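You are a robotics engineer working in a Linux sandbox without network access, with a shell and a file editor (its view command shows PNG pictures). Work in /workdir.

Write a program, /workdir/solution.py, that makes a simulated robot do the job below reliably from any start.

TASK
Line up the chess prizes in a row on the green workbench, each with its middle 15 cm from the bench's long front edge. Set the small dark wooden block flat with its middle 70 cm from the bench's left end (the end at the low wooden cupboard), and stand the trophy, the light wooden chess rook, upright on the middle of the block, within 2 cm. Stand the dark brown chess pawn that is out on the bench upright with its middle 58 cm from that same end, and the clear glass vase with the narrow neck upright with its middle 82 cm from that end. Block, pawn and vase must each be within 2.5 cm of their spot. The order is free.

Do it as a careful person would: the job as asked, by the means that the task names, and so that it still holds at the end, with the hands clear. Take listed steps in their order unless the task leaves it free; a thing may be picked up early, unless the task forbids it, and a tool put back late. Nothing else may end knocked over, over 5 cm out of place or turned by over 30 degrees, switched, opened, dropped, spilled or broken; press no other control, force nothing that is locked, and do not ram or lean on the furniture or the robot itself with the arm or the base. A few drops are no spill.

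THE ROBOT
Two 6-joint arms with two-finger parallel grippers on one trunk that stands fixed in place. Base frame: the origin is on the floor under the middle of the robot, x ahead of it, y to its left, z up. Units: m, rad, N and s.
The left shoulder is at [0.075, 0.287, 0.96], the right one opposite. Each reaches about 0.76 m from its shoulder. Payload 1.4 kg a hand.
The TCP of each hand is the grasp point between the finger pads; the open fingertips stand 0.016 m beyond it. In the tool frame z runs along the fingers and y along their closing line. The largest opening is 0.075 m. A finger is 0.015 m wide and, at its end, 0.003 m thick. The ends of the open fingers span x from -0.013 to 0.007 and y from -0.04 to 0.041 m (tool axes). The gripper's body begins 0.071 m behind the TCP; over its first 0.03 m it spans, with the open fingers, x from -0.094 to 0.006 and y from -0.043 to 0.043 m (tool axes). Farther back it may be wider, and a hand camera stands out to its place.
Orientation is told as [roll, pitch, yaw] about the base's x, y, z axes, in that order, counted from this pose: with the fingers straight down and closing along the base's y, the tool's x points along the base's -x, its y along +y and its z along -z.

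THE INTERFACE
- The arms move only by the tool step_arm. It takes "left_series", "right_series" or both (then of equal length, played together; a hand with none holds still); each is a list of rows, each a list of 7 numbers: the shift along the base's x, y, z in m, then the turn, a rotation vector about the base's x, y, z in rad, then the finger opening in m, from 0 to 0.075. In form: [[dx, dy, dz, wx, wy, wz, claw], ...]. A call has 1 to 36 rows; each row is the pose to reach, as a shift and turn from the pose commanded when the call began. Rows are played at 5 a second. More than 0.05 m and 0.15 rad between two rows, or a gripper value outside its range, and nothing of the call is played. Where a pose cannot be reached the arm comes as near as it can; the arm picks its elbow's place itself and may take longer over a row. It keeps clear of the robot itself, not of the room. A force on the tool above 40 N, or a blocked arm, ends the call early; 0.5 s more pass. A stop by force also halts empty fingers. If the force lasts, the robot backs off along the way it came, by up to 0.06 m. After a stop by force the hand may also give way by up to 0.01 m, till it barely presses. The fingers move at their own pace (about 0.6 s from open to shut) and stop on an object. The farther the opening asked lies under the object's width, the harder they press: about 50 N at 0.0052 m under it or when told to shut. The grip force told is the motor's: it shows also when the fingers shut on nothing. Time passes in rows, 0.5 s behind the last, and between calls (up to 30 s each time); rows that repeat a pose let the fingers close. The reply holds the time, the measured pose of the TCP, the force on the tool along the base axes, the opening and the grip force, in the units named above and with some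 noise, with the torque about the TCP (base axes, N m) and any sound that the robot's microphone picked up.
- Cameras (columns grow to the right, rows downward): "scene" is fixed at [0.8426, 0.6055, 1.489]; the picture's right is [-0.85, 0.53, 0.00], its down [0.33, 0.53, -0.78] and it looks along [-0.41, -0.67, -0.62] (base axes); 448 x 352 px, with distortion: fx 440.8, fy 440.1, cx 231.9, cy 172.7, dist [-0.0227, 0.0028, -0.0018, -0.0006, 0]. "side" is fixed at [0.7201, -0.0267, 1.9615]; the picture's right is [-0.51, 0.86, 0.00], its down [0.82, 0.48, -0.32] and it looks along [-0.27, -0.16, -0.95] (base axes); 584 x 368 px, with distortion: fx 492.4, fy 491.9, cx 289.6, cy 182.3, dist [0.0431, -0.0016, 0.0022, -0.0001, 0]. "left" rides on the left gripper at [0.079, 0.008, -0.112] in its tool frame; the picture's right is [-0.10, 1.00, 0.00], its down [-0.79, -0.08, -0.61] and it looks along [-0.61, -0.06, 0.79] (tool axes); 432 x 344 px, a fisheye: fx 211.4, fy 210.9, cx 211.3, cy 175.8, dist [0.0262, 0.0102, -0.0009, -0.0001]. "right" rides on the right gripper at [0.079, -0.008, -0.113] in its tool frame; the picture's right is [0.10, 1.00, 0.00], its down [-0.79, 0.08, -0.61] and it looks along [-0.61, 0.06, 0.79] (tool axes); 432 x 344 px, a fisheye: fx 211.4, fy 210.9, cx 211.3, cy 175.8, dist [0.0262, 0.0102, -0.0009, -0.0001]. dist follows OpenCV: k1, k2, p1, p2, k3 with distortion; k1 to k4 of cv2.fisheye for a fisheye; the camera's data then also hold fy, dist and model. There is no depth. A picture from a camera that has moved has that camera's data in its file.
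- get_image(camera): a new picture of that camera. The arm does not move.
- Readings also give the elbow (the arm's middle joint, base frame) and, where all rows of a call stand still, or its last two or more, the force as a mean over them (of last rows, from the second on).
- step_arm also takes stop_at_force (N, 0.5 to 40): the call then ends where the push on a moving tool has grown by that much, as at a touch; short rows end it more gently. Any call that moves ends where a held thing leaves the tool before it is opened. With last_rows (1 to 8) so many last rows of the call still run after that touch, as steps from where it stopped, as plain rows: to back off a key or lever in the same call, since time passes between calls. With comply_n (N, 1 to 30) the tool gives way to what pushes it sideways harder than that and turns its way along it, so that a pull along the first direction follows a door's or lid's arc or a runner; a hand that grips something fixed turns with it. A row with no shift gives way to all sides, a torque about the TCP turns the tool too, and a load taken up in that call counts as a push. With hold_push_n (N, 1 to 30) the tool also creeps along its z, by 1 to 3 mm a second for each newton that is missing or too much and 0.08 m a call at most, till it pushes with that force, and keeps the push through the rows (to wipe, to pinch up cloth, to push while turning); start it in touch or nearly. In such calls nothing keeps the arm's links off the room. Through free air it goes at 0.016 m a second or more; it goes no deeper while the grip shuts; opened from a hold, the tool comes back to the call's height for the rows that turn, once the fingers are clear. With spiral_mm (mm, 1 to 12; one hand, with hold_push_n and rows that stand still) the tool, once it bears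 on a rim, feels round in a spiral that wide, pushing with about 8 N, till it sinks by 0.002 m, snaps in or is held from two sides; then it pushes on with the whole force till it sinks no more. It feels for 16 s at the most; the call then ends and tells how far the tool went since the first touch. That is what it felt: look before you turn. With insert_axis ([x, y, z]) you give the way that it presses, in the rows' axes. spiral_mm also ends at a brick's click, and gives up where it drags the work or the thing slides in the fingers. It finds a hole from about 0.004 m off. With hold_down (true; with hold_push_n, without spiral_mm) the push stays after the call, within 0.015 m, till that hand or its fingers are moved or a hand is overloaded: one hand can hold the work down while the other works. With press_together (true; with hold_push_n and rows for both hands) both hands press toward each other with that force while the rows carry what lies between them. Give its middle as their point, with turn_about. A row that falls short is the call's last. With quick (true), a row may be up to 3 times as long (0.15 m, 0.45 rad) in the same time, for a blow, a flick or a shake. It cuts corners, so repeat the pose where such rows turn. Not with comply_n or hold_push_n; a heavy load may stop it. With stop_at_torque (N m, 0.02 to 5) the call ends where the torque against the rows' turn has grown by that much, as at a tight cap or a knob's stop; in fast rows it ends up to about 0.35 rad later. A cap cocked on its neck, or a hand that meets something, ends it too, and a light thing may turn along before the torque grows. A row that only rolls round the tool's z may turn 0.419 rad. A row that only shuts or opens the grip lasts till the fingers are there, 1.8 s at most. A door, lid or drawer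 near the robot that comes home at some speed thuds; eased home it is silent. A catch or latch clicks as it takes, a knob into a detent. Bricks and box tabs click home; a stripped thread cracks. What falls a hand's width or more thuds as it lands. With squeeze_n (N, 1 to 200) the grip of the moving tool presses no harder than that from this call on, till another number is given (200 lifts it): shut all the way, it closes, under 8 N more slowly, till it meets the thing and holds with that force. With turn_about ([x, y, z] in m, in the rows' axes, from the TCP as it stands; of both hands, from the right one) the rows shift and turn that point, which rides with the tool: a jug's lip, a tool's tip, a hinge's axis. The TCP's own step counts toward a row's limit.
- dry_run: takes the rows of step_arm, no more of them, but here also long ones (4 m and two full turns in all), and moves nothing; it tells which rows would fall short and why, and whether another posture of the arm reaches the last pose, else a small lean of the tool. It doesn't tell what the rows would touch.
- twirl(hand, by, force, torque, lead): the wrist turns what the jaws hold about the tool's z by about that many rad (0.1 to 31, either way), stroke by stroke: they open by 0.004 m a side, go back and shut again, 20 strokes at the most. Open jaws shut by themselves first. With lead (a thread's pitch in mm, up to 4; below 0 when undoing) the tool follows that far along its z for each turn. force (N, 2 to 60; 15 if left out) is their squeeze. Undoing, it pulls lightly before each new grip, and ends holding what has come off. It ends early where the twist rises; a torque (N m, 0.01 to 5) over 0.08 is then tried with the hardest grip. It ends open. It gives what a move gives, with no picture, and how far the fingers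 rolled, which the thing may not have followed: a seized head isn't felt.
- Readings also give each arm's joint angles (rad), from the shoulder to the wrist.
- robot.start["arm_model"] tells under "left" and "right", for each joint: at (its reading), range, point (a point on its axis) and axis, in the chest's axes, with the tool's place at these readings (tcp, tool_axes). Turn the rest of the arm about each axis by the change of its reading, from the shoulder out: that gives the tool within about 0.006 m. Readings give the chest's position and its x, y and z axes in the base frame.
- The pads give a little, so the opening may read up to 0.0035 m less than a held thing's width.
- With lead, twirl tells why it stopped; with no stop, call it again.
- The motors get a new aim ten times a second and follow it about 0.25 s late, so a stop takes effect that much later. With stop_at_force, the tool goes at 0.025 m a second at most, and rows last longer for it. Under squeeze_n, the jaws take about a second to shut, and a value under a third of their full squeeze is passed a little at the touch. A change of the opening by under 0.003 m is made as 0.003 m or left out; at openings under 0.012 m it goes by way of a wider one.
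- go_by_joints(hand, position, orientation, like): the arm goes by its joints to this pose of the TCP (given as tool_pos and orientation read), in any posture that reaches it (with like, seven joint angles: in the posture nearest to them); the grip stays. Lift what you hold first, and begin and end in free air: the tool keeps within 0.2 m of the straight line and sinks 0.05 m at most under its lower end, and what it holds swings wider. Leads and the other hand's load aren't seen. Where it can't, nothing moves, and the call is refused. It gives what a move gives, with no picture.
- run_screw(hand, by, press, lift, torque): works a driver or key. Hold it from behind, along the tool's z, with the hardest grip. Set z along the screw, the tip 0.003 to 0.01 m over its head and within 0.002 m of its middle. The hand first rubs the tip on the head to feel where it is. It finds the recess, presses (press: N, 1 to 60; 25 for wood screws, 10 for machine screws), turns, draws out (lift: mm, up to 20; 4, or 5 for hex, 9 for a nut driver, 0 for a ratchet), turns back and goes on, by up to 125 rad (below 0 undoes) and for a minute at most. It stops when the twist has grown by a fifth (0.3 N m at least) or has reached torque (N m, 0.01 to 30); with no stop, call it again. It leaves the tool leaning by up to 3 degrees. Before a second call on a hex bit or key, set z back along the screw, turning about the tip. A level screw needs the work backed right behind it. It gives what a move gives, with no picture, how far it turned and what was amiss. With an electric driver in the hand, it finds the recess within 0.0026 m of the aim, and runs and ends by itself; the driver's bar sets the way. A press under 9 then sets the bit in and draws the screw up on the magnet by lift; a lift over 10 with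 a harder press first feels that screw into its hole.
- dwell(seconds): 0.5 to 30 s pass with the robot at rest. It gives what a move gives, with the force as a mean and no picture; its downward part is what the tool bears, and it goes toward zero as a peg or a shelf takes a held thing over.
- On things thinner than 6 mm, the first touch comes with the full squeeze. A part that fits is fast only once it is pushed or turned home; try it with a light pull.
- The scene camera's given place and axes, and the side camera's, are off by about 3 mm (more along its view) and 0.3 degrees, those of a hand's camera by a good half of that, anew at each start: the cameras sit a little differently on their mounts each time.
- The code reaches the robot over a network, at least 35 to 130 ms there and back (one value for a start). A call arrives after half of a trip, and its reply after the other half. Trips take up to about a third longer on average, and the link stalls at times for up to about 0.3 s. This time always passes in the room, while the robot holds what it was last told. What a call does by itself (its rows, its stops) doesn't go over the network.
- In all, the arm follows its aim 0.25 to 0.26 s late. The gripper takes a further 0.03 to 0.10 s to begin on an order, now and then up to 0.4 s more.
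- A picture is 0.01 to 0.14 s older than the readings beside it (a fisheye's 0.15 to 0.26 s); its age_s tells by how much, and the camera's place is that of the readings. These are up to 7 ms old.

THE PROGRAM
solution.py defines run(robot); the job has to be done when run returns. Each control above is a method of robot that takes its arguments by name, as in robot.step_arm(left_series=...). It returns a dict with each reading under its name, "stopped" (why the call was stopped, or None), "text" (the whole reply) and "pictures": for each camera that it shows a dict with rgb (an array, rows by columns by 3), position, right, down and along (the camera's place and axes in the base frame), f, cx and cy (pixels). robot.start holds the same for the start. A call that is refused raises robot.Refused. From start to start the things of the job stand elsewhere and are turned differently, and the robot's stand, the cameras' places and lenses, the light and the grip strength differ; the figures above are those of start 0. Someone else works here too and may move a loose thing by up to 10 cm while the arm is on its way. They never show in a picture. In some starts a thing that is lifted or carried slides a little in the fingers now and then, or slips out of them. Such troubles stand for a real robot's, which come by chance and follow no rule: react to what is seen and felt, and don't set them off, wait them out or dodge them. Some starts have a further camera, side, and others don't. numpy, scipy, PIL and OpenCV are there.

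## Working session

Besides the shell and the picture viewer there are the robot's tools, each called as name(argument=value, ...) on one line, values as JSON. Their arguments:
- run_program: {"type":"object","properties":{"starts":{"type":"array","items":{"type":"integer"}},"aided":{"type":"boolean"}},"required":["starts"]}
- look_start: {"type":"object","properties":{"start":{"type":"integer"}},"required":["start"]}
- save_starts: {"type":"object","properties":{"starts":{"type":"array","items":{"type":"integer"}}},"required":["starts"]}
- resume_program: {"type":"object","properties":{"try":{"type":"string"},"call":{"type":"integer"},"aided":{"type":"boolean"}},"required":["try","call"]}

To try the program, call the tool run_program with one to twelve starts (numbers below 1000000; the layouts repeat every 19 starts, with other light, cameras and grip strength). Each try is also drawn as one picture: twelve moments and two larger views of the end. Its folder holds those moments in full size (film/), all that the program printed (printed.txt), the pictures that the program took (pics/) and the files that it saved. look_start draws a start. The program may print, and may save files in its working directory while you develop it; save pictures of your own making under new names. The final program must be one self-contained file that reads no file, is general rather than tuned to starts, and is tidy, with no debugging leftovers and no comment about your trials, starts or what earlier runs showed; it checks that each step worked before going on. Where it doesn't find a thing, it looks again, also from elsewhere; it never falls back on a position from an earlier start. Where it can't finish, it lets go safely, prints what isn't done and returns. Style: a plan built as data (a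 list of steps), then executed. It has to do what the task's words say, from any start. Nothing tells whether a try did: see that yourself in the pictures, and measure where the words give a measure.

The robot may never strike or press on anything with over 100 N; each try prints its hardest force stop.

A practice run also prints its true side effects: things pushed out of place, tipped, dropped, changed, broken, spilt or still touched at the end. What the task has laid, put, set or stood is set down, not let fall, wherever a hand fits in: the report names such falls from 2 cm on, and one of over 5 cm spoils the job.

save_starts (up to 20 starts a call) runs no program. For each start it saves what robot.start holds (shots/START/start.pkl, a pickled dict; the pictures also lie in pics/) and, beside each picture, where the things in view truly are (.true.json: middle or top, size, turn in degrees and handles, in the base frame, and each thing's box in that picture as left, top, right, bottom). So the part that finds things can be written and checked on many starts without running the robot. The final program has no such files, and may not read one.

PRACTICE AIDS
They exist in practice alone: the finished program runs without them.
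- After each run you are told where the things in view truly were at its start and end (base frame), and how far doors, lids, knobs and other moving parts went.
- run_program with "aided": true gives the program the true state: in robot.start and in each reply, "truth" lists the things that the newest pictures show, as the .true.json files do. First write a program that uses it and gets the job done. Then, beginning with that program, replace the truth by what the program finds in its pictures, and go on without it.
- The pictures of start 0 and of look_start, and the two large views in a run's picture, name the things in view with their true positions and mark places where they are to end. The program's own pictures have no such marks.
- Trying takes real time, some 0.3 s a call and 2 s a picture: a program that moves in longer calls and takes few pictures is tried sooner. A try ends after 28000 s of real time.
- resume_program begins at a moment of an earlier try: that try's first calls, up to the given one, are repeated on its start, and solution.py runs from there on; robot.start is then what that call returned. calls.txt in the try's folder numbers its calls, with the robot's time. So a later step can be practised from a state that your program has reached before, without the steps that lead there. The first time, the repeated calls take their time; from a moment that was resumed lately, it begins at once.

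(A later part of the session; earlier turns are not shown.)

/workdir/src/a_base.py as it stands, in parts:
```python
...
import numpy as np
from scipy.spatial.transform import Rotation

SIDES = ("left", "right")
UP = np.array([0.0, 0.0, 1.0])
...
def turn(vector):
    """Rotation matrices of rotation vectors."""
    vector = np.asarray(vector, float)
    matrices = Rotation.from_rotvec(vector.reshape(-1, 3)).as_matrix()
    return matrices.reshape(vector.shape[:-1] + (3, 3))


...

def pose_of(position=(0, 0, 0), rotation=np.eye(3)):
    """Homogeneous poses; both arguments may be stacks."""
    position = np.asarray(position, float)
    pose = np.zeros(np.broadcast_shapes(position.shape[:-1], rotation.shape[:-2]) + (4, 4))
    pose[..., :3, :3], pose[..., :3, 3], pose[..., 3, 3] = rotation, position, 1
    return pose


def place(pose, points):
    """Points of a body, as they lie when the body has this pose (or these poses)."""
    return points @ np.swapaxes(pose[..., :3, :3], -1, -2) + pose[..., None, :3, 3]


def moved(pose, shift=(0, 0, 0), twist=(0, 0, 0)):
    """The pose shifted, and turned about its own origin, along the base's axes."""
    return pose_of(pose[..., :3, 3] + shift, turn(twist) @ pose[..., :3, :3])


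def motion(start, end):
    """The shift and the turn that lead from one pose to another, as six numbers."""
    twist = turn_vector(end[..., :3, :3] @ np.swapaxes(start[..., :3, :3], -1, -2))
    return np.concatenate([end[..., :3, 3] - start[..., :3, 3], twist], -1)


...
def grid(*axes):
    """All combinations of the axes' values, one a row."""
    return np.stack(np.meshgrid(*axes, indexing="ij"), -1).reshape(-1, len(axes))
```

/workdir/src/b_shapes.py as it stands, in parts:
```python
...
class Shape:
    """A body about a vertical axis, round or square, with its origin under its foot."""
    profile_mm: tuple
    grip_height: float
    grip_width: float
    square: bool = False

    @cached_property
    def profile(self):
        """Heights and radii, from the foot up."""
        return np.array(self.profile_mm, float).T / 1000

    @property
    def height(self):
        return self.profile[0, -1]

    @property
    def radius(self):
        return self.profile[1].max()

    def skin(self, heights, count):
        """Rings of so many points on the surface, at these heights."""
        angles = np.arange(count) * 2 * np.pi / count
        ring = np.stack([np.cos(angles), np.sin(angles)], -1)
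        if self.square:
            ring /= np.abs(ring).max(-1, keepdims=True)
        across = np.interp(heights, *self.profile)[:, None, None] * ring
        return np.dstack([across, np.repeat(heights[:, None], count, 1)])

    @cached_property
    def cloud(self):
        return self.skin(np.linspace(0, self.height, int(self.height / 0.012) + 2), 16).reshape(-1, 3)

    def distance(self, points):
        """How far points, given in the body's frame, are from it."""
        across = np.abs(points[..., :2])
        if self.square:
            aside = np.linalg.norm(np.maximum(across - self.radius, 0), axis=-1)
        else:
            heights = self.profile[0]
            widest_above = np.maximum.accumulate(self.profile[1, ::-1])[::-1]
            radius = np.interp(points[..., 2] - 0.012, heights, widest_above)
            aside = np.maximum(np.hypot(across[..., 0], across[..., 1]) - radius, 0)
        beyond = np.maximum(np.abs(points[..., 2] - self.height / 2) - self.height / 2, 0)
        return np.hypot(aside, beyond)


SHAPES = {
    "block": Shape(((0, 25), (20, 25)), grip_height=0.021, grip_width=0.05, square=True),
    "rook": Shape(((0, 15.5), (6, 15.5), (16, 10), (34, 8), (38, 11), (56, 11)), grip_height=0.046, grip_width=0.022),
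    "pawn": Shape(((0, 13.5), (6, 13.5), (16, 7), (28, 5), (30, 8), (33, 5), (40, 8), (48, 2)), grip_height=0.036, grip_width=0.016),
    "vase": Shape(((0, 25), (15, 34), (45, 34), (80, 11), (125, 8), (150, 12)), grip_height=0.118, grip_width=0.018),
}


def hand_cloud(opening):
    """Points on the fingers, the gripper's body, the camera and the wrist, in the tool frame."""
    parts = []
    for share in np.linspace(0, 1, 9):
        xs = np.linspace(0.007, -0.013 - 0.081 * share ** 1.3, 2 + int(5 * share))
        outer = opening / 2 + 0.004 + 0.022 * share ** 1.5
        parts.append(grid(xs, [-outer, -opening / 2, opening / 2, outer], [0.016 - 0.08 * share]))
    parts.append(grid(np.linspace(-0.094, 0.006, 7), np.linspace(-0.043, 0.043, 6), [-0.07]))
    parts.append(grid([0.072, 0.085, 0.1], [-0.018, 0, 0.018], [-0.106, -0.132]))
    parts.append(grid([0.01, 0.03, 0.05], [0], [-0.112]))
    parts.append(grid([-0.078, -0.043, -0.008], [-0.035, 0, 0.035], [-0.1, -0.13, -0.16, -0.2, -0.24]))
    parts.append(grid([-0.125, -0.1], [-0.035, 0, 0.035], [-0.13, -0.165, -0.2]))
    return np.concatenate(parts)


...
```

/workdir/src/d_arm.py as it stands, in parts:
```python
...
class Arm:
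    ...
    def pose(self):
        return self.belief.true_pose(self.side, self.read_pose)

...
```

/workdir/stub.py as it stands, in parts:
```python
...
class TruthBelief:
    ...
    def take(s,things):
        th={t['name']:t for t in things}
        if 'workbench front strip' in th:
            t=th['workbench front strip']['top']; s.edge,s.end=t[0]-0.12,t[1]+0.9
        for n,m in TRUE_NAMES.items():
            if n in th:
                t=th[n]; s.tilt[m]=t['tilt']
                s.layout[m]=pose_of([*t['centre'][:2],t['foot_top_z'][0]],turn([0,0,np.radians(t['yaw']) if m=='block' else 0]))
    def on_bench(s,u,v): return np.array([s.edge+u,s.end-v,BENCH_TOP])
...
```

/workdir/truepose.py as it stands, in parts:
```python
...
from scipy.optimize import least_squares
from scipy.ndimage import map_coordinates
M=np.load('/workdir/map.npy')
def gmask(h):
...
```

View /workdir/v/p.png

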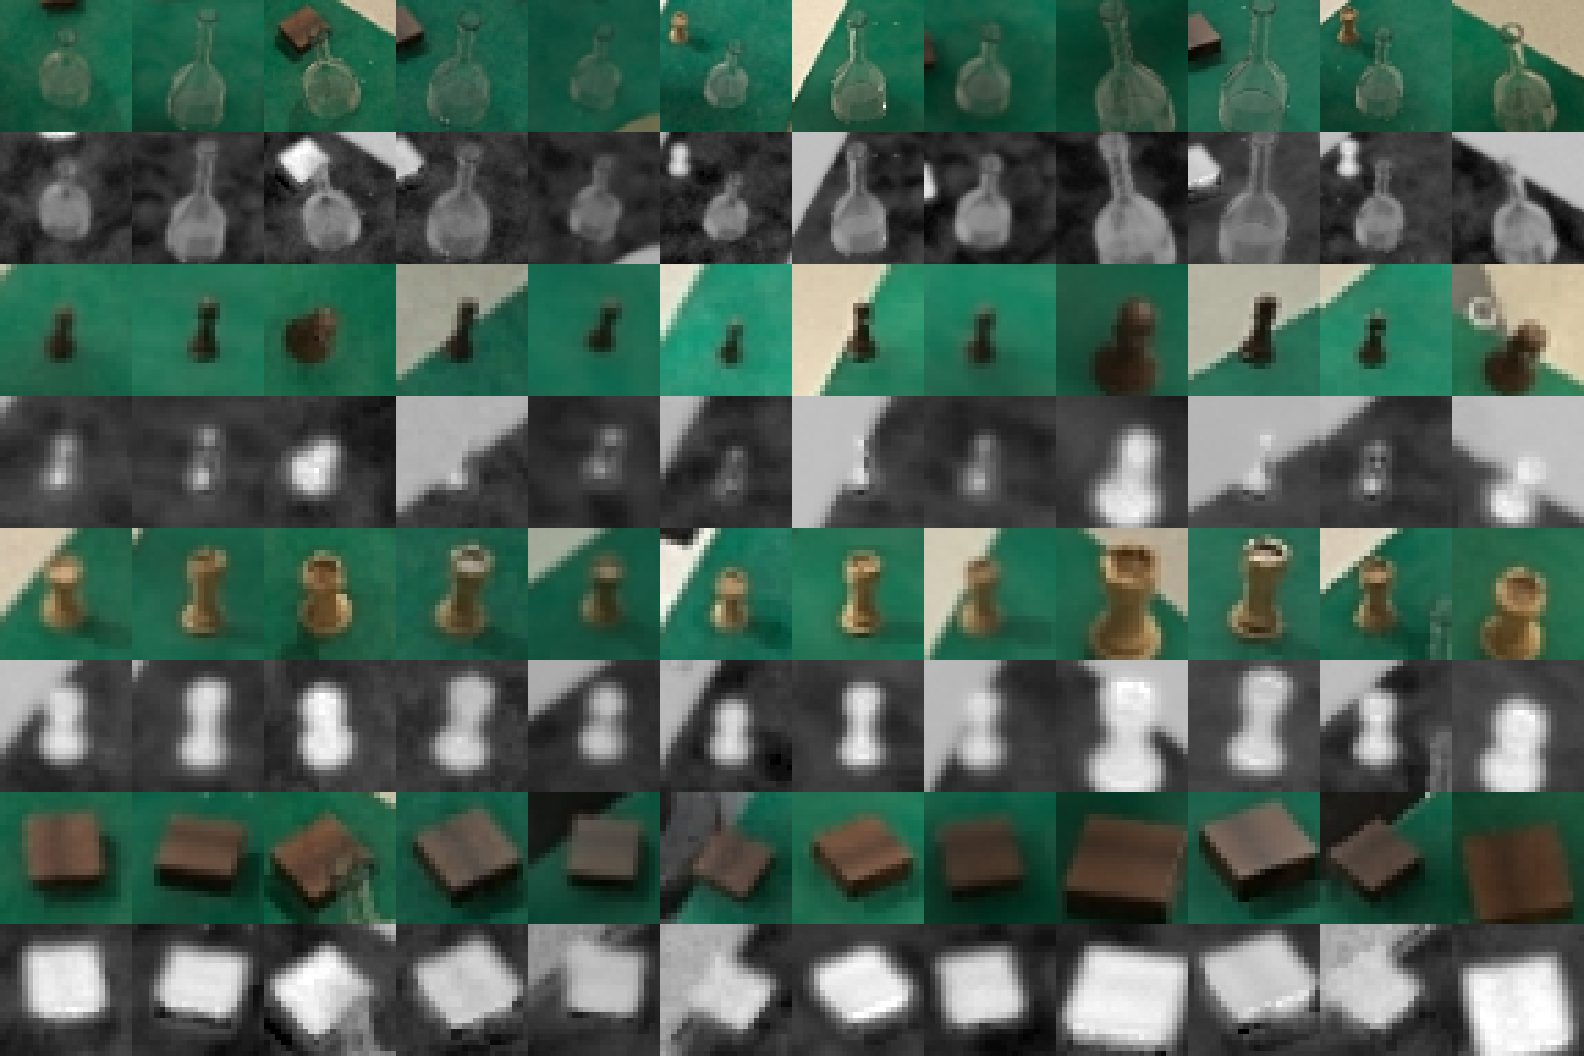

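```bash
cd /workdir/src && cat > c1_view.py <<'E'
# ------------------------------------------------------------------------- the pictures

def ramp(values, low, high):
    return np.clip((values - low) / (high - low), 0, 1)


def blurred(image, sigma):
    return cv2.GaussianBlur(image.astype(np.float32), (0, 0), sigma)


def camera_pose(picture):
    axes = np.array([picture["right"], picture["down"], picture["along"]]).T
    return pose_of(picture["position"], Rotation.from_matrix(axes).as_matrix())


class View:
    """A picture with its lens, its camera's pose, and how each pixel differs from the green."""

    def __init__(self, picture, pose):
        self.pose = pose
        self.focal = np.array([picture["f"], picture.get("fy", picture["f"])])
        self.centre = np.array([picture["cx"], picture["cy"]])
        self.lens = np.array(picture.get("dist", np.zeros(5)), float)
        self.fisheye = picture.get("model") == "fisheye"
        red, green, blue = np.moveaxis(blurred(picture["rgb"], 0.7), -1, 0)
        self.redness = (red + 1) / (green + 2)
        bench = blurred((self.redness < 0.42) & (green > 15), 1) > 0.95

        def of_bench(image):
            usual = np.median(image[bench]) if bench.any() else 1.0
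            return (blurred(image * bench, 14) + 0.002 * usual) / (blurred(bench, 14) + 0.002)

        self.cover = 1 - (green - red) / of_bench(green - red)
        self.veil = self.redness - of_bench(self.redness)
        self.lightness = red / of_bench(green)
        self.warmth = (red - blue) / (green + 2)
        self.usable = (blurred(picture["rgb"].max(-1) < 6, 2) < 0.3).astype(np.float32)

    def pixels(self, points):
        """Where points of the base frame show."""
        x, y, z = np.moveaxis((points - self.pose[:3, 3]) @ self.pose[:3, :3], -1, 0)
        k = self.lens
        if self.fisheye:
            off_axis = np.hypot(x, y) + 1e-12
            angle = np.arctan2(off_axis, z)
            scale = angle * np.polyval([*k[3::-1], 1], angle ** 2) / off_axis
            return np.stack([x * scale, y * scale], -1) * self.focal + self.centre
        x, y = np.clip(np.array([x, y]) / np.maximum(z, 1e-3), -1.5, 1.5)
        r2 = x * x + y * y
        scale = np.polyval([k[4], k[1], k[0], 1], r2) + 2 * (k[2] * y + k[3] * x)
        return np.stack([x * scale + k[3] * r2, y * scale + k[2] * r2], -1) * self.focal + self.centre

    def rays(self, pixels):
        """Unit directions of pixels, in the camera's own frame."""
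        flat = ((pixels - self.centre) / self.focal).reshape(-1, 1, 2)
        undo = cv2.fisheye.undistortPoints if self.fisheye else cv2.undistortPoints
        rays = np.insert(undo(flat, np.eye(3), self.lens[:4] if self.fisheye else self.lens)[:, 0], 2, 1, axis=1)
        return rays / np.linalg.norm(rays, axis=1, keepdims=True)

    def sample(self, image, pixels):
        """An image's values at pixels; 0 outside of it."""
        return map_coordinates(image, [pixels[..., 1], pixels[..., 0]], order=1)

    def pixel_size(self, point):
        return np.linalg.norm(point - self.pose[:3, 3], axis=-1) / self.focal[0]

    def hide(self, points, margin):
        """Leave out the pixels that a convex body covers."""
        hull = cv2.convexHull(self.pixels(points).round().astype(np.int32))
        cv2.fillConvexPoly(self.usable, hull, 0)
        cv2.polylines(self.usable, [hull], True, 0, 2 * margin)

    def edges(self, pixels, normals, reach, glass=False):
        """How far out along its normal each pixel has a body's edge against the green.

        Also tells where there is such an edge, and where one could have been seen.
        """
        offsets = np.arange(-reach - 2.5, reach + 2.6, 0.5)
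        probes = pixels[:, None] + offsets[:, None] * normals[:, None]
        level = self.sample(self.veil if glass else self.cover, probes)
        redness = self.sample(self.redness, probes)
        drop = np.zeros_like(level)
        drop[:, 2:-2] = level[:, :-4] - level[:, 4:]
        fitting = np.zeros(level.shape, bool)
        fitting[:, 5:-5] = (redness[:, 10:] < 0.6) & (redness[:, 2:-8] - redness[:, 10:] > (0.1 if glass else 0.25))
        fitting[:, 1:-1] &= (drop[:, 1:-1] >= drop[:, :-2]) & (drop[:, 1:-1] > drop[:, 2:])
        usable = self.sample(self.usable, probes) > 0.99
        fitting[:, 5:-5] &= usable[:, 10:] & usable[:, 2:-8]
        merit = np.where(fitting, np.minimum(drop, 0.25 if glass else 1) * np.exp(-0.5 * (offsets / reach) ** 2), 0)
        rows, best = np.arange(len(pixels)), np.clip(merit.argmax(1), 1, len(offsets) - 2)
        before, peak, after = (drop[rows, best + shift] for shift in (-1, 0, 1))
        between = 0.25 * (after - before) / np.maximum(2 * peak - before - after, 1e-6)
        middle = len(offsets) // 2
        open_to_view = usable[:, middle - 3] & usable[:, middle + 5]
        return offsets[best] + np.clip(between, -0.25, 0.25), merit.max(1) > (0.05 if glass else 0.15), open_to_view


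def outline(view, shape, pose):
    """Points on a thing's outline in a view, with their pixels and outward normals."""
    rings = place(pose, shape.rings.reshape(-1, 3))
    pixels = view.pixels(rings)
    corner = pixels.min(0) - 1
    zoom = 300 / np.ptp(pixels, axis=0).max()
    drawn = ((pixels - corner) * zoom).round().astype(np.int32).reshape(len(shape.rings), -1, 2)
    mask = np.zeros(drawn.reshape(-1, 2).max(0)[::-1] + 3, np.uint8)
    for lower, upper in itertools.pairwise(drawn):
        cv2.fillConvexPoly(mask, cv2.convexHull(np.concatenate([lower, upper])), 1)
    border = max(cv2.findContours(mask, cv2.RETR_EXTERNAL, cv2.CHAIN_APPROX_NONE)[0], key=len)[:, 0]
    picks = np.linspace(0, len(border), 72, endpoint=False).astype(int)
    tangents = border[(picks + 5) % len(border)] - border[picks - 5]
    normals = tangents[:, ::-1] * [-1, 1] / np.linalg.norm(tangents, axis=1, keepdims=True)
    on_border = border[picks] / zoom + corner
    skin = place(pose, shape.fine_skin)
    nearest = np.linalg.norm(view.pixels(skin) - on_border[:, None], axis=-1).argmin(1)
    return skin[nearest], on_border, normals


@dataclass
class Sighting:
    """A thing as one view shows it; the spread is that of its middle."""
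    pose: np.ndarray
    spread: np.ndarray
    match: float


def fit_outline(view, shape, guess, leeway):
    """Lay the thing's outline on the picture's edges; leeway is the guess's, for six freedoms."""
    centred = pose_of(shape.middle)
    start = middle = guess @ centred
    size = view.pixel_size(start[:3, 3])
    prior = np.diag(np.asarray(leeway, float) ** -2)
    for reach in (0.007, 0.005, 0.003, 0.002, 0.002):
        points, pixels, normals = outline(view, shape, middle @ np.linalg.inv(centred))
        offsets, found, open_to_view = view.edges(pixels, normals, np.ceil(reach / size + 1), shape.glass)
        nudged = np.stack([view.pixels(points + 1e-4 * axis) - view.pixels(points) for axis in np.eye(3)], 1)
        by_shift = (nudged * normals[:, None]).sum(-1) / 1e-4
        slope = np.hstack([by_shift, np.cross(points - middle[:3, 3], by_shift)])
        slack = 0.5 + 0.0005 / size
        step = np.zeros(6)
        for softness in (4, 2, 1, 1):
            weights = found / (1 + ((offsets - slope @ step) / (softness * slack)) ** 2) / (1.2 * slack) ** 2
            knowledge = slope.T @ (weights[:, None] * slope) + prior
            step = np.linalg.solve(knowledge, slope.T @ (weights * offsets) - prior @ motion(start, middle))
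        middle = moved(middle, step[:3], step[3:])
    agreeing = found & (np.abs(offsets - slope @ step) < 1.3 * slack)
    match = agreeing.sum() / max(open_to_view.sum(), 0.6 * len(found))
    return Sighting(middle @ np.linalg.inv(centred), np.linalg.inv(knowledge)[:3, :3], match)


def likeness(view, shape, poses):
    """For each pose, how much the picture shows the thing's colour there and green around it."""
    if shape.glass:
        body = ramp(view.veil, 0.08, 0.22) * ramp(view.redness, 1.0, 0.88)
    else:
        body = ramp(view.cover, 0.5, 0.9) * ramp(view.redness, 0.45, 0.8)
    core = view.pixels(place(poses, shape.core))
    weights = view.sample(view.usable, core)
    seen = np.maximum(weights.sum(1), 0.6 * weights.shape[1])
    inside = (view.sample(body, core) * weights).sum(1) / seen
    if not shape.glass:
        lightness, warmth = ((view.sample(image, core) * weights).sum(1) / (weights.sum(1) + 1e-6)
                             for image in (view.lightness, view.warmth))
        inside *= np.interp(lightness, shape.lightness, [0, 1, 1, 0]) * ramp(warmth, shape.warmth - 0.2, shape.warmth)
    scores = np.zeros(len(poses))
    likely = inside > 0.35
    middles = place(poses[likely], shape.middle[None])
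    sight = middles - view.pose[:3, 3]
    across = np.cross(sight, UP + 1e-3)
    upward = np.cross(across, sight)
    across, upward = (v / np.linalg.norm(v, axis=-1, keepdims=True) for v in (across, upward))
    angles = np.linspace(0, 2 * np.pi, 16, endpoint=False)[:, None]
    outward = np.cos(angles) * across + np.sin(angles) * upward
    hull = place(poses[likely], shape.cloud)
    farthest = np.take_along_axis(hull, (outward @ np.swapaxes(hull, 1, 2)).argmax(-1)[..., None], 1)
    around = view.pixels(farthest + outward * (0.002 + 2 * view.pixel_size(middles))[..., None])
    weights = view.sample(view.usable, around)
    green = (view.sample(ramp(view.veil, 0.3, 0.12), around) * weights).sum(1) / (weights.sum(1) + 1e-6)
    scores[likely] = inside[likely] * (0.3 + 0.7 * green)
    return scores


def search(view, shape, poses, leeway):
    """The best sighting of a thing near any of these poses, or None."""
    scores = likeness(view, shape, poses)
    best = None
    for _ in range(3):
        if not len(poses) or scores.max() < 0.4:
            break
        guess = poses[scores.argmax()]
        sighting = fit_outline(view, shape, guess, leeway)
        sighting.match *= likeness(view, shape, sighting.pose[None])[0] ** 0.5
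        if sighting.match > (best.match if best else 0.35):
            best = sighting
        scores[np.linalg.norm(place(poses, shape.middle[None]) - place(guess, shape.middle[None]), axis=-1)[:, 0] < 0.015] = 0
    return best


E
python3 - <<'E'
s=open('b_shapes.py').read()
s=s.replace('''    square: bool = False
''','''    square: bool = False
    glass: bool = False
    lightness: tuple = ()
    warmth: float = 0.0
''')
s=s.replace('''    def skin(self''','''    @property
    def middle(self):
        return self.height / 2 * UP

    def skin(self''')
s=s.replace('''    def distance(self''','''    @cached_property
    def rings(self):
        return self.skin(self.profile[0], 32)

    @cached_property
    def fine_skin(self):
        return self.skin(np.linspace(0, self.height, 24), 32).reshape(-1, 3)

    @cached_property
    def core(self):
        """Points well inside the body, more of them where it is wide."""
        heights = np.linspace(0, self.height, 50)
        bulk = np.cumsum(np.interp(heights, *self.profile) ** 2)
        levels = np.interp(np.linspace(0.08, 0.92, 6), bulk / bulk[-1], heights)
        return self.skin(levels, 8).reshape(-1, 3)[::3] * [0.65, 0.65, 1]

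    def distance(self''')
a=s.index('SHAPES = {'); b=s.index('def hand_cloud')
s=s[:a]+'''SHAPES = {
    "block": Shape(((0, 25), (20, 25)),
                   grip_height=0.021, grip_width=0.05, square=True, lightness=(0.1, 0.2, 1.3, 1.7), warmth=0.25),
    "rook": Shape(((0, 15.5), (5, 15.5), (9, 13), (15, 9.5), (35, 8), (38, 11.7), (56, 11.7)),
                  grip_height=0.04, grip_width=0.0237, lightness=(0.6, 0.85, 2.6, 3.2), warmth=0.55),
    "pawn": Shape(((0, 13.5), (5, 13.5), (10, 10), (16, 6.5), (28, 4.5), (30, 7.7), (33, 4.5), (36, 6.5), (40, 7.7), (45, 6), (48, 2)),
                  grip_height=0.034, grip_width=0.0153, lightness=(0.05, 0.1, 0.85, 1.1), warmth=0.15),
    "vase": Shape(((0, 27), (12, 33), (30, 34), (45, 31), (65, 18), (80, 10), (125, 8), (150, 12)),
                  grip_height=0.118, grip_width=0.021, glass=True),
}


'''+s[b:]
open('b_shapes.py','w').write(s)
s=open('a_base.py').read()
s=s.replace("from scipy.spatial","from scipy.ndimage import map_coordinates\nfrom scipy.spatial")
open('a_base.py','w').write(s)
E
cd ..; cat > data.py <<'E'
import pickle,glob,numpy as np
TRUE_NAMES={'walnut plinth':'block','chess rook':'rook','chess pawn':'pawn','bud vase':'vase'}
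def frames(run):
    """(index, tag, camera, picture, last reading, truth so far)"""
    L=pickle.load(open(run+'/log.pkl','rb')); th={}
    for n,(tag,r) in enumerate(L):
        if 'left_tool_pos' in r: last=r
        for t in r.get('truth') or []: th[TRUE_NAMES.get(t['name'],t['name'])]=t
        for c,p in r.get('pictures',{}).items(): yield n,tag,c,p,last,dict(th)
E
cat > prof.py <<'E'
exec(open('src/a_base.py').read()+open('src/b_shapes.py').read()+open('src/c1_view.py').read())
from data import *
import sys
np.set_printoptions(precision=1,suppress=True,linewidth=220)
runs=['runs/004_start0']+[f'runs/005_start{i}' for i in (1,2,4,5,7,9)]
V={n:[] for n in SHAPES}
for run in runs:
    for n,tag,c,p,last,th in frames(run):
        w=tag.split()
        if c in SIDES and w[0] in('near','at','open','hover') and len(w)>1:
            name=w[1]; t=th[name]
            if name=='rook' and w[0]=='open': continue
            v=View(p,camera_pose(p)); T=pose_of([*t['centre'][:2],t['foot_top_z'][0]],turn([0,0,np.radians(t['yaw'])*(name=='block')]))
            g=grid(np.arange(-.02,.021,.003),np.arange(-.02,.021,.003),[0])
            s=search(v,SHAPES[name],moved(T,g),[.01,.01,.01,.08,.08,.2 if name=='block' else .01])
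            if s: V[name].append([v,s.pose,w[0]])
            else: print('miss',run,tag)
knots={'rook':[0,2,4,6,8,10,12,15,18,22,26,30,33,35,37,39,42,47,52,56],'pawn':[0,2,4,6,8,10,12,15,18,22,26,28,29.5,31,33,35,37,40,43,45,47,48],'vase':[0,5,10,15,20,28,36,44,50,56,62,68,74,80,88,100,115,130,140,150],'block':[0,20]}
for name in SHAPES:
    z=np.array(knots[name],float); r=np.interp(z/1000,*SHAPES[name].profile)*1000
    for it in range(6):
        sh=replace(SHAPES[name],profile_mm=tuple(zip(z,r))); A=[];b=[];m=[];dz=[]
        for e in V[name]:
            v=e[0]; s=fit_outline(v,sh,e[1],[.01,.01,.01,.05,.05,.2 if name=='block' else .01]); e[1]=s.pose; m.append(s.match); dz.append(s.pose[2,3]-.8)
            P,px,nn=outline(v,sh,s.pose); off,f,_=v.edges(px,nn,3,sh.glass); Q=place(np.linalg.inv(s.pose),P)
            rad=(Q*[1,1,0]); rad/=np.linalg.norm(rad,axis=1,keepdims=True); d=((v.pixels(P+1e-3*rad@s.pose[:3,:3].T)-v.pixels(P))*nn).sum(1)
            W=np.array([np.interp(Q[:,2]*1000,z,e_) for e_ in np.eye(len(z))]).T
            k=f&(np.abs(off)<2.5); A.append((W*d[:,None])[k]); b.append(off[k])
        A=np.vstack(A);b=np.concatenate(b); r=r+np.linalg.solve(A.T@A+8*np.eye(len(z)),A.T@b)
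    print(name,len(m),'match',np.percentile(m,[0,10,50,90])*100,'rms',b.std().round(2),'dz',np.mean(dz)*1000,np.std(dz)*1000); print('  ',[(float(a),round(float(c),1)) for a,c in zip(z,r)])
E
OMP_NUM_THREADS=1 python3 prof.py
```

```text
miss runs/004_start0 at vase
miss runs/005_start2 hover vase
miss runs/005_start2 near vase
miss runs/005_start2 at vase
miss runs/005_start5 at block
miss runs/005_start5 open block
miss runs/005_start7 at block
miss runs/005_start7 at rook
miss runs/005_start7 near rook
miss runs/005_start7 at rook
miss runs/005_start7 hover vase
miss runs/005_start7 near vase
miss runs/005_start7 at vase
miss runs/005_start7 open vase
block 27 match [ 43.1  59.2  93.1 100. ] rms 0.31 dz 0.37415355076190576 6.743635289901025
   [(0.0, 24.8), (20.0, 25.0)]
rook 21 match [ 44.4  59.7  95.8 100. ] rms 0.32 dz -1.6272193809734112 6.1399979678067025
   [(0.0, 15.4), (2.0, 16.0), (4.0, 15.7), (6.0, 14.9), (8.0, 13.6), (10.0, 13.2), (12.0, 12.1), (15.0, 9.9), (18.0, 9.1), (22.0, 8.7), (26.0, 8.8), (30.0, 8.7), (33.0, 8.9), (35.0, 8.4), (37.0, 9.2), (39.0, 10.2), (42.0, 12.2), (47.0, 12.3), (52.0, 12.4), (56.0, 11.7)]
pawn 28 match [ 70.8  92.2 100.  100. ] rms 0.25 dz -0.622036271170967 4.026014760619977
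   [(0.0, 13.3), (2.0, 13.5), (4.0, 13.2), (6.0, 11.9), (8.0, 11.4), (10.0, 10.4), (12.0, 8.8), (15.0, 7.2), (18.0, 6.5), (22.0, 5.8), (26.0, 5.4), (28.0, 5.0), (29.5, 7.4), (31.0, 8.2), (33.0, 4.8), (35.0, 6.8), (37.0, 7.0), (40.0, 7.6), (43.0, 7.2), (45.0, 6.1), (47.0, 3.4), (48.0, 0.3)]
vase 20 match [44.4 46.9 63.2 83.8] rms 0.9 dz 5.92312896729596 5.257820418170155
   [(0.0, 28.1), (5.0, 30.4), (10.0, 32.6), (15.0, 33.5), (20.0, 33.7), (28.0, 32.1), (36.0, 32.8), (44.0, 31.9), (50.0, 28.5), (56.0, 25.1), (62.0, 21.5), (68.0, 17.6), (74.0, 14.2), (80.0, 10.8), (88.0, 8.6), (100.0, 8.9), (115.0, 8.9), (130.0, 8.4), (140.0, 10.1), (150.0, 12.0)]
```

```bash
cd /workdir; ls; cat src/a_base.py src/b_shapes.py
```

```text
aid.py
aidrun.py
col.py
crops.py
data.py
fr.py
geo.py
gmask_left.npy
gmask_right.npy
kin.py
map.npy
mkmap.py
mont.py
ovl.py
pics
probe_head.py
prof.py
rec.py
runs
shots
show.py
solution.py
src
start0
stub.py
summ.py
t2.py
tp2.py
tplan.py
truepose.py
v
"""Line up the chess prizes on the green workbench.

The cameras keep one belief about the bench, the four things and the hands' own errors.
From it a list of transfers is planned; each is carried out under the eye of the hand's
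camera and checked, and the rest is planned anew from what is then seen.
"""
import itertools
from dataclasses import dataclass, field, replace
from functools import cached_property

import cv2
import numpy as np
from scipy.ndimage import map_coordinates
from scipy.spatial.transform import Rotation

SIDES = ("left", "right")
UP = np.array([0.0, 0.0, 1.0])
BENCH_TOP = 0.80
BENCH_SLAB = 0.03


# ------------------------------------------------------------------------------ the job

@dataclass(frozen=True)
class Goal:
    """A thing stands so far from the bench's left end, or on another thing."""
    name: str
    tolerance: float
    from_end: float = None
    on: str = None


FROM_FRONT_EDGE = 0.15
JOB = (
    Goal("block", 0.025, from_end=0.70),
    Goal("rook", 0.020, on="block"),
    Goal("pawn", 0.025, from_end=0.58),
    Goal("vase", 0.025, from_end=0.82),
)


class Trouble(Exception):
    """A step did not work out."""


# ----------------------------------------------------------------------------- geometry

def turn(vector):
    """Rotation matrices of rotation vectors."""
    vector = np.asarray(vector, float)
    matrices = Rotation.from_rotvec(vector.reshape(-1, 3)).as_matrix()
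    return matrices.reshape(vector.shape[:-1] + (3, 3))


def turn_vector(matrix):
    """Rotation vectors of rotation matrices."""
    vectors = Rotation.from_matrix(matrix.reshape(-1, 3, 3)).as_rotvec()
    return vectors.reshape(matrix.shape[:-1])


def pose_of(position=(0, 0, 0), rotation=np.eye(3)):
    """Homogeneous poses; both arguments may be stacks."""
    position = np.asarray(position, float)
    pose = np.zeros(np.broadcast_shapes(position.shape[:-1], rotation.shape[:-2]) + (4, 4))
    pose[..., :3, :3], pose[..., :3, 3], pose[..., 3, 3] = rotation, position, 1
    return pose


def place(pose, points):
    """Points of a body, as they lie when the body has this pose (or these poses)."""
    return points @ np.swapaxes(pose[..., :3, :3], -1, -2) + pose[..., None, :3, 3]


def moved(pose, shift=(0, 0, 0), twist=(0, 0, 0)):
    """The pose shifted, and turned about its own origin, along the base's axes."""
    return pose_of(pose[..., :3, 3] + shift, turn(twist) @ pose[..., :3, :3])


def motion(start, end):
    """The shift and the turn that lead from one pose to another, as six numbers."""
    twist = turn_vector(end[..., :3, :3] @ np.swapaxes(start[..., :3, :3], -1, -2))
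    return np.concatenate([end[..., :3, 3] - start[..., :3, 3], twist], -1)


def along_path(waypoints, stride, swing):
    """Poses from behind the first waypoint to the last, so many m and rad apart at most."""
    poses = []
    for start, end in itertools.pairwise(waypoints):
        step = motion(start, end)
        count = max(np.linalg.norm(step[:3]) / stride, np.linalg.norm(step[3:]) / swing)
        shares = np.linspace(0, 1, int(count) + 2)[1:, None]
        poses.append(moved(start, shares * step[:3], shares * step[3:]))
    return np.concatenate(poses)


def tool_pose(position, yaw, lean):
    """The hand heads toward yaw, its fingers swung forward from straight down by lean."""
    fingers_down = np.diag([-1.0, 1.0, -1.0])
    heading = turn(np.multiply.outer(yaw, UP))
    return pose_of(position, heading @ turn(np.multiply.outer(lean, [0, -1, 0])) @ fingers_down)


def grid(*axes):
    """All combinations of the axes' values, one a row."""
    return np.stack(np.meshgrid(*axes, indexing="ij"), -1).reshape(-1, len(axes))


# --------------------------------------------------------------------------- the things

@dataclass(frozen=True)
class Shape:
    """A body about a vertical axis, round or square, with its origin under its foot."""
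    profile_mm: tuple
    grip_height: float
    grip_width: float
    square: bool = False
    glass: bool = False
    lightness: tuple = ()
    warmth: float = 0.0

    @cached_property
    def profile(self):
        """Heights and radii, from the foot up."""
        return np.array(self.profile_mm, float).T / 1000

    @property
    def height(self):
        return self.profile[0, -1]

    @property
    def radius(self):
        return self.profile[1].max()

    @property
    def middle(self):
        return self.height / 2 * UP

    def skin(self, heights, count):
        """Rings of so many points on the surface, at these heights."""
        angles = np.arange(count) * 2 * np.pi / count
        ring = np.stack([np.cos(angles), np.sin(angles)], -1)
        if self.square:
            ring /= np.abs(ring).max(-1, keepdims=True)
        across = np.interp(heights, *self.profile)[:, None, None] * ring
        return np.dstack([across, np.repeat(heights[:, None], count, 1)])

    @cached_property
    def cloud(self):
        return self.skin(np.linspace(0, self.height, int(self.height / 0.012) + 2), 16).reshape(-1, 3)

    @cached_property
    def rings(self):
        return self.skin(self.profile[0], 32)

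    @cached_property
    def fine_skin(self):
        return self.skin(np.linspace(0, self.height, 24), 32).reshape(-1, 3)

    @cached_property
    def core(self):
        """Points well inside the body, more of them where it is wide."""
        heights = np.linspace(0, self.height, 50)
        bulk = np.cumsum(np.interp(heights, *self.profile) ** 2)
        levels = np.interp(np.linspace(0.08, 0.92, 6), bulk / bulk[-1], heights)
        return self.skin(levels, 8).reshape(-1, 3)[::3] * [0.65, 0.65, 1]

    def distance(self, points):
        """How far points, given in the body's frame, are from it."""
        across = np.abs(points[..., :2])
        if self.square:
            aside = np.linalg.norm(np.maximum(across - self.radius, 0), axis=-1)
        else:
            heights = self.profile[0]
            widest_above = np.maximum.accumulate(self.profile[1, ::-1])[::-1]
            radius = np.interp(points[..., 2] - 0.012, heights, widest_above)
            aside = np.maximum(np.hypot(across[..., 0], across[..., 1]) - radius, 0)
        beyond = np.maximum(np.abs(points[..., 2] - self.height / 2) - self.height / 2, 0)
        return np.hypot(aside, beyond)


SHAPES = {
    "block": Shape(((0, 25), (20, 25)),
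                   grip_height=0.021, grip_width=0.05, square=True, lightness=(0.1, 0.2, 1.3, 1.7), warmth=0.25),
    "rook": Shape(((0, 15.5), (5, 15.5), (9, 13), (15, 9.5), (35, 8), (38, 11.7), (56, 11.7)),
                  grip_height=0.04, grip_width=0.0237, lightness=(0.6, 0.85, 2.6, 3.2), warmth=0.55),
    "pawn": Shape(((0, 13.5), (5, 13.5), (10, 10), (16, 6.5), (28, 4.5), (30, 7.7), (33, 4.5), (36, 6.5), (40, 7.7), (45, 6), (48, 2)),
                  grip_height=0.034, grip_width=0.0153, lightness=(0.05, 0.1, 0.85, 1.1), warmth=0.15),
    "vase": Shape(((0, 27), (12, 33), (30, 34), (45, 31), (65, 18), (80, 10), (125, 8), (150, 12)),
                  grip_height=0.118, grip_width=0.021, glass=True),
}


def hand_cloud(opening):
    """Points on the fingers, the gripper's body, the camera and the wrist, in the tool frame."""
    parts = []
    for share in np.linspace(0, 1, 9):
        xs = np.linspace(0.007, -0.013 - 0.081 * share ** 1.3, 2 + int(5 * share))
        outer = opening / 2 + 0.004 + 0.022 * share ** 1.5
        parts.append(grid(xs, [-outer, -opening / 2, opening / 2, outer], [0.016 - 0.08 * share]))
    parts.append(grid(np.linspace(-0.094, 0.006, 7), np.linspace(-0.043, 0.043, 6), [-0.07]))
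    parts.append(grid([0.072, 0.085, 0.1], [-0.018, 0, 0.018], [-0.106, -0.132]))
    parts.append(grid([0.01, 0.03, 0.05], [0], [-0.112]))
    parts.append(grid([-0.078, -0.043, -0.008], [-0.035, 0, 0.035], [-0.1, -0.13, -0.16, -0.2, -0.24]))
    parts.append(grid([-0.125, -0.1], [-0.035, 0, 0.035], [-0.13, -0.165, -0.2]))
    return np.concatenate(parts)


def clearance(poses, cloud, layout):
    """For each pose of a cloud, its least distance from the things of a layout."""
    gap = np.full(len(poses), np.inf)
    for name, pose in layout.items():
        points = place(np.linalg.inv(pose) @ poses, cloud)
        gap = np.minimum(gap, SHAPES[name].distance(points).min(-1))
    return gap
```

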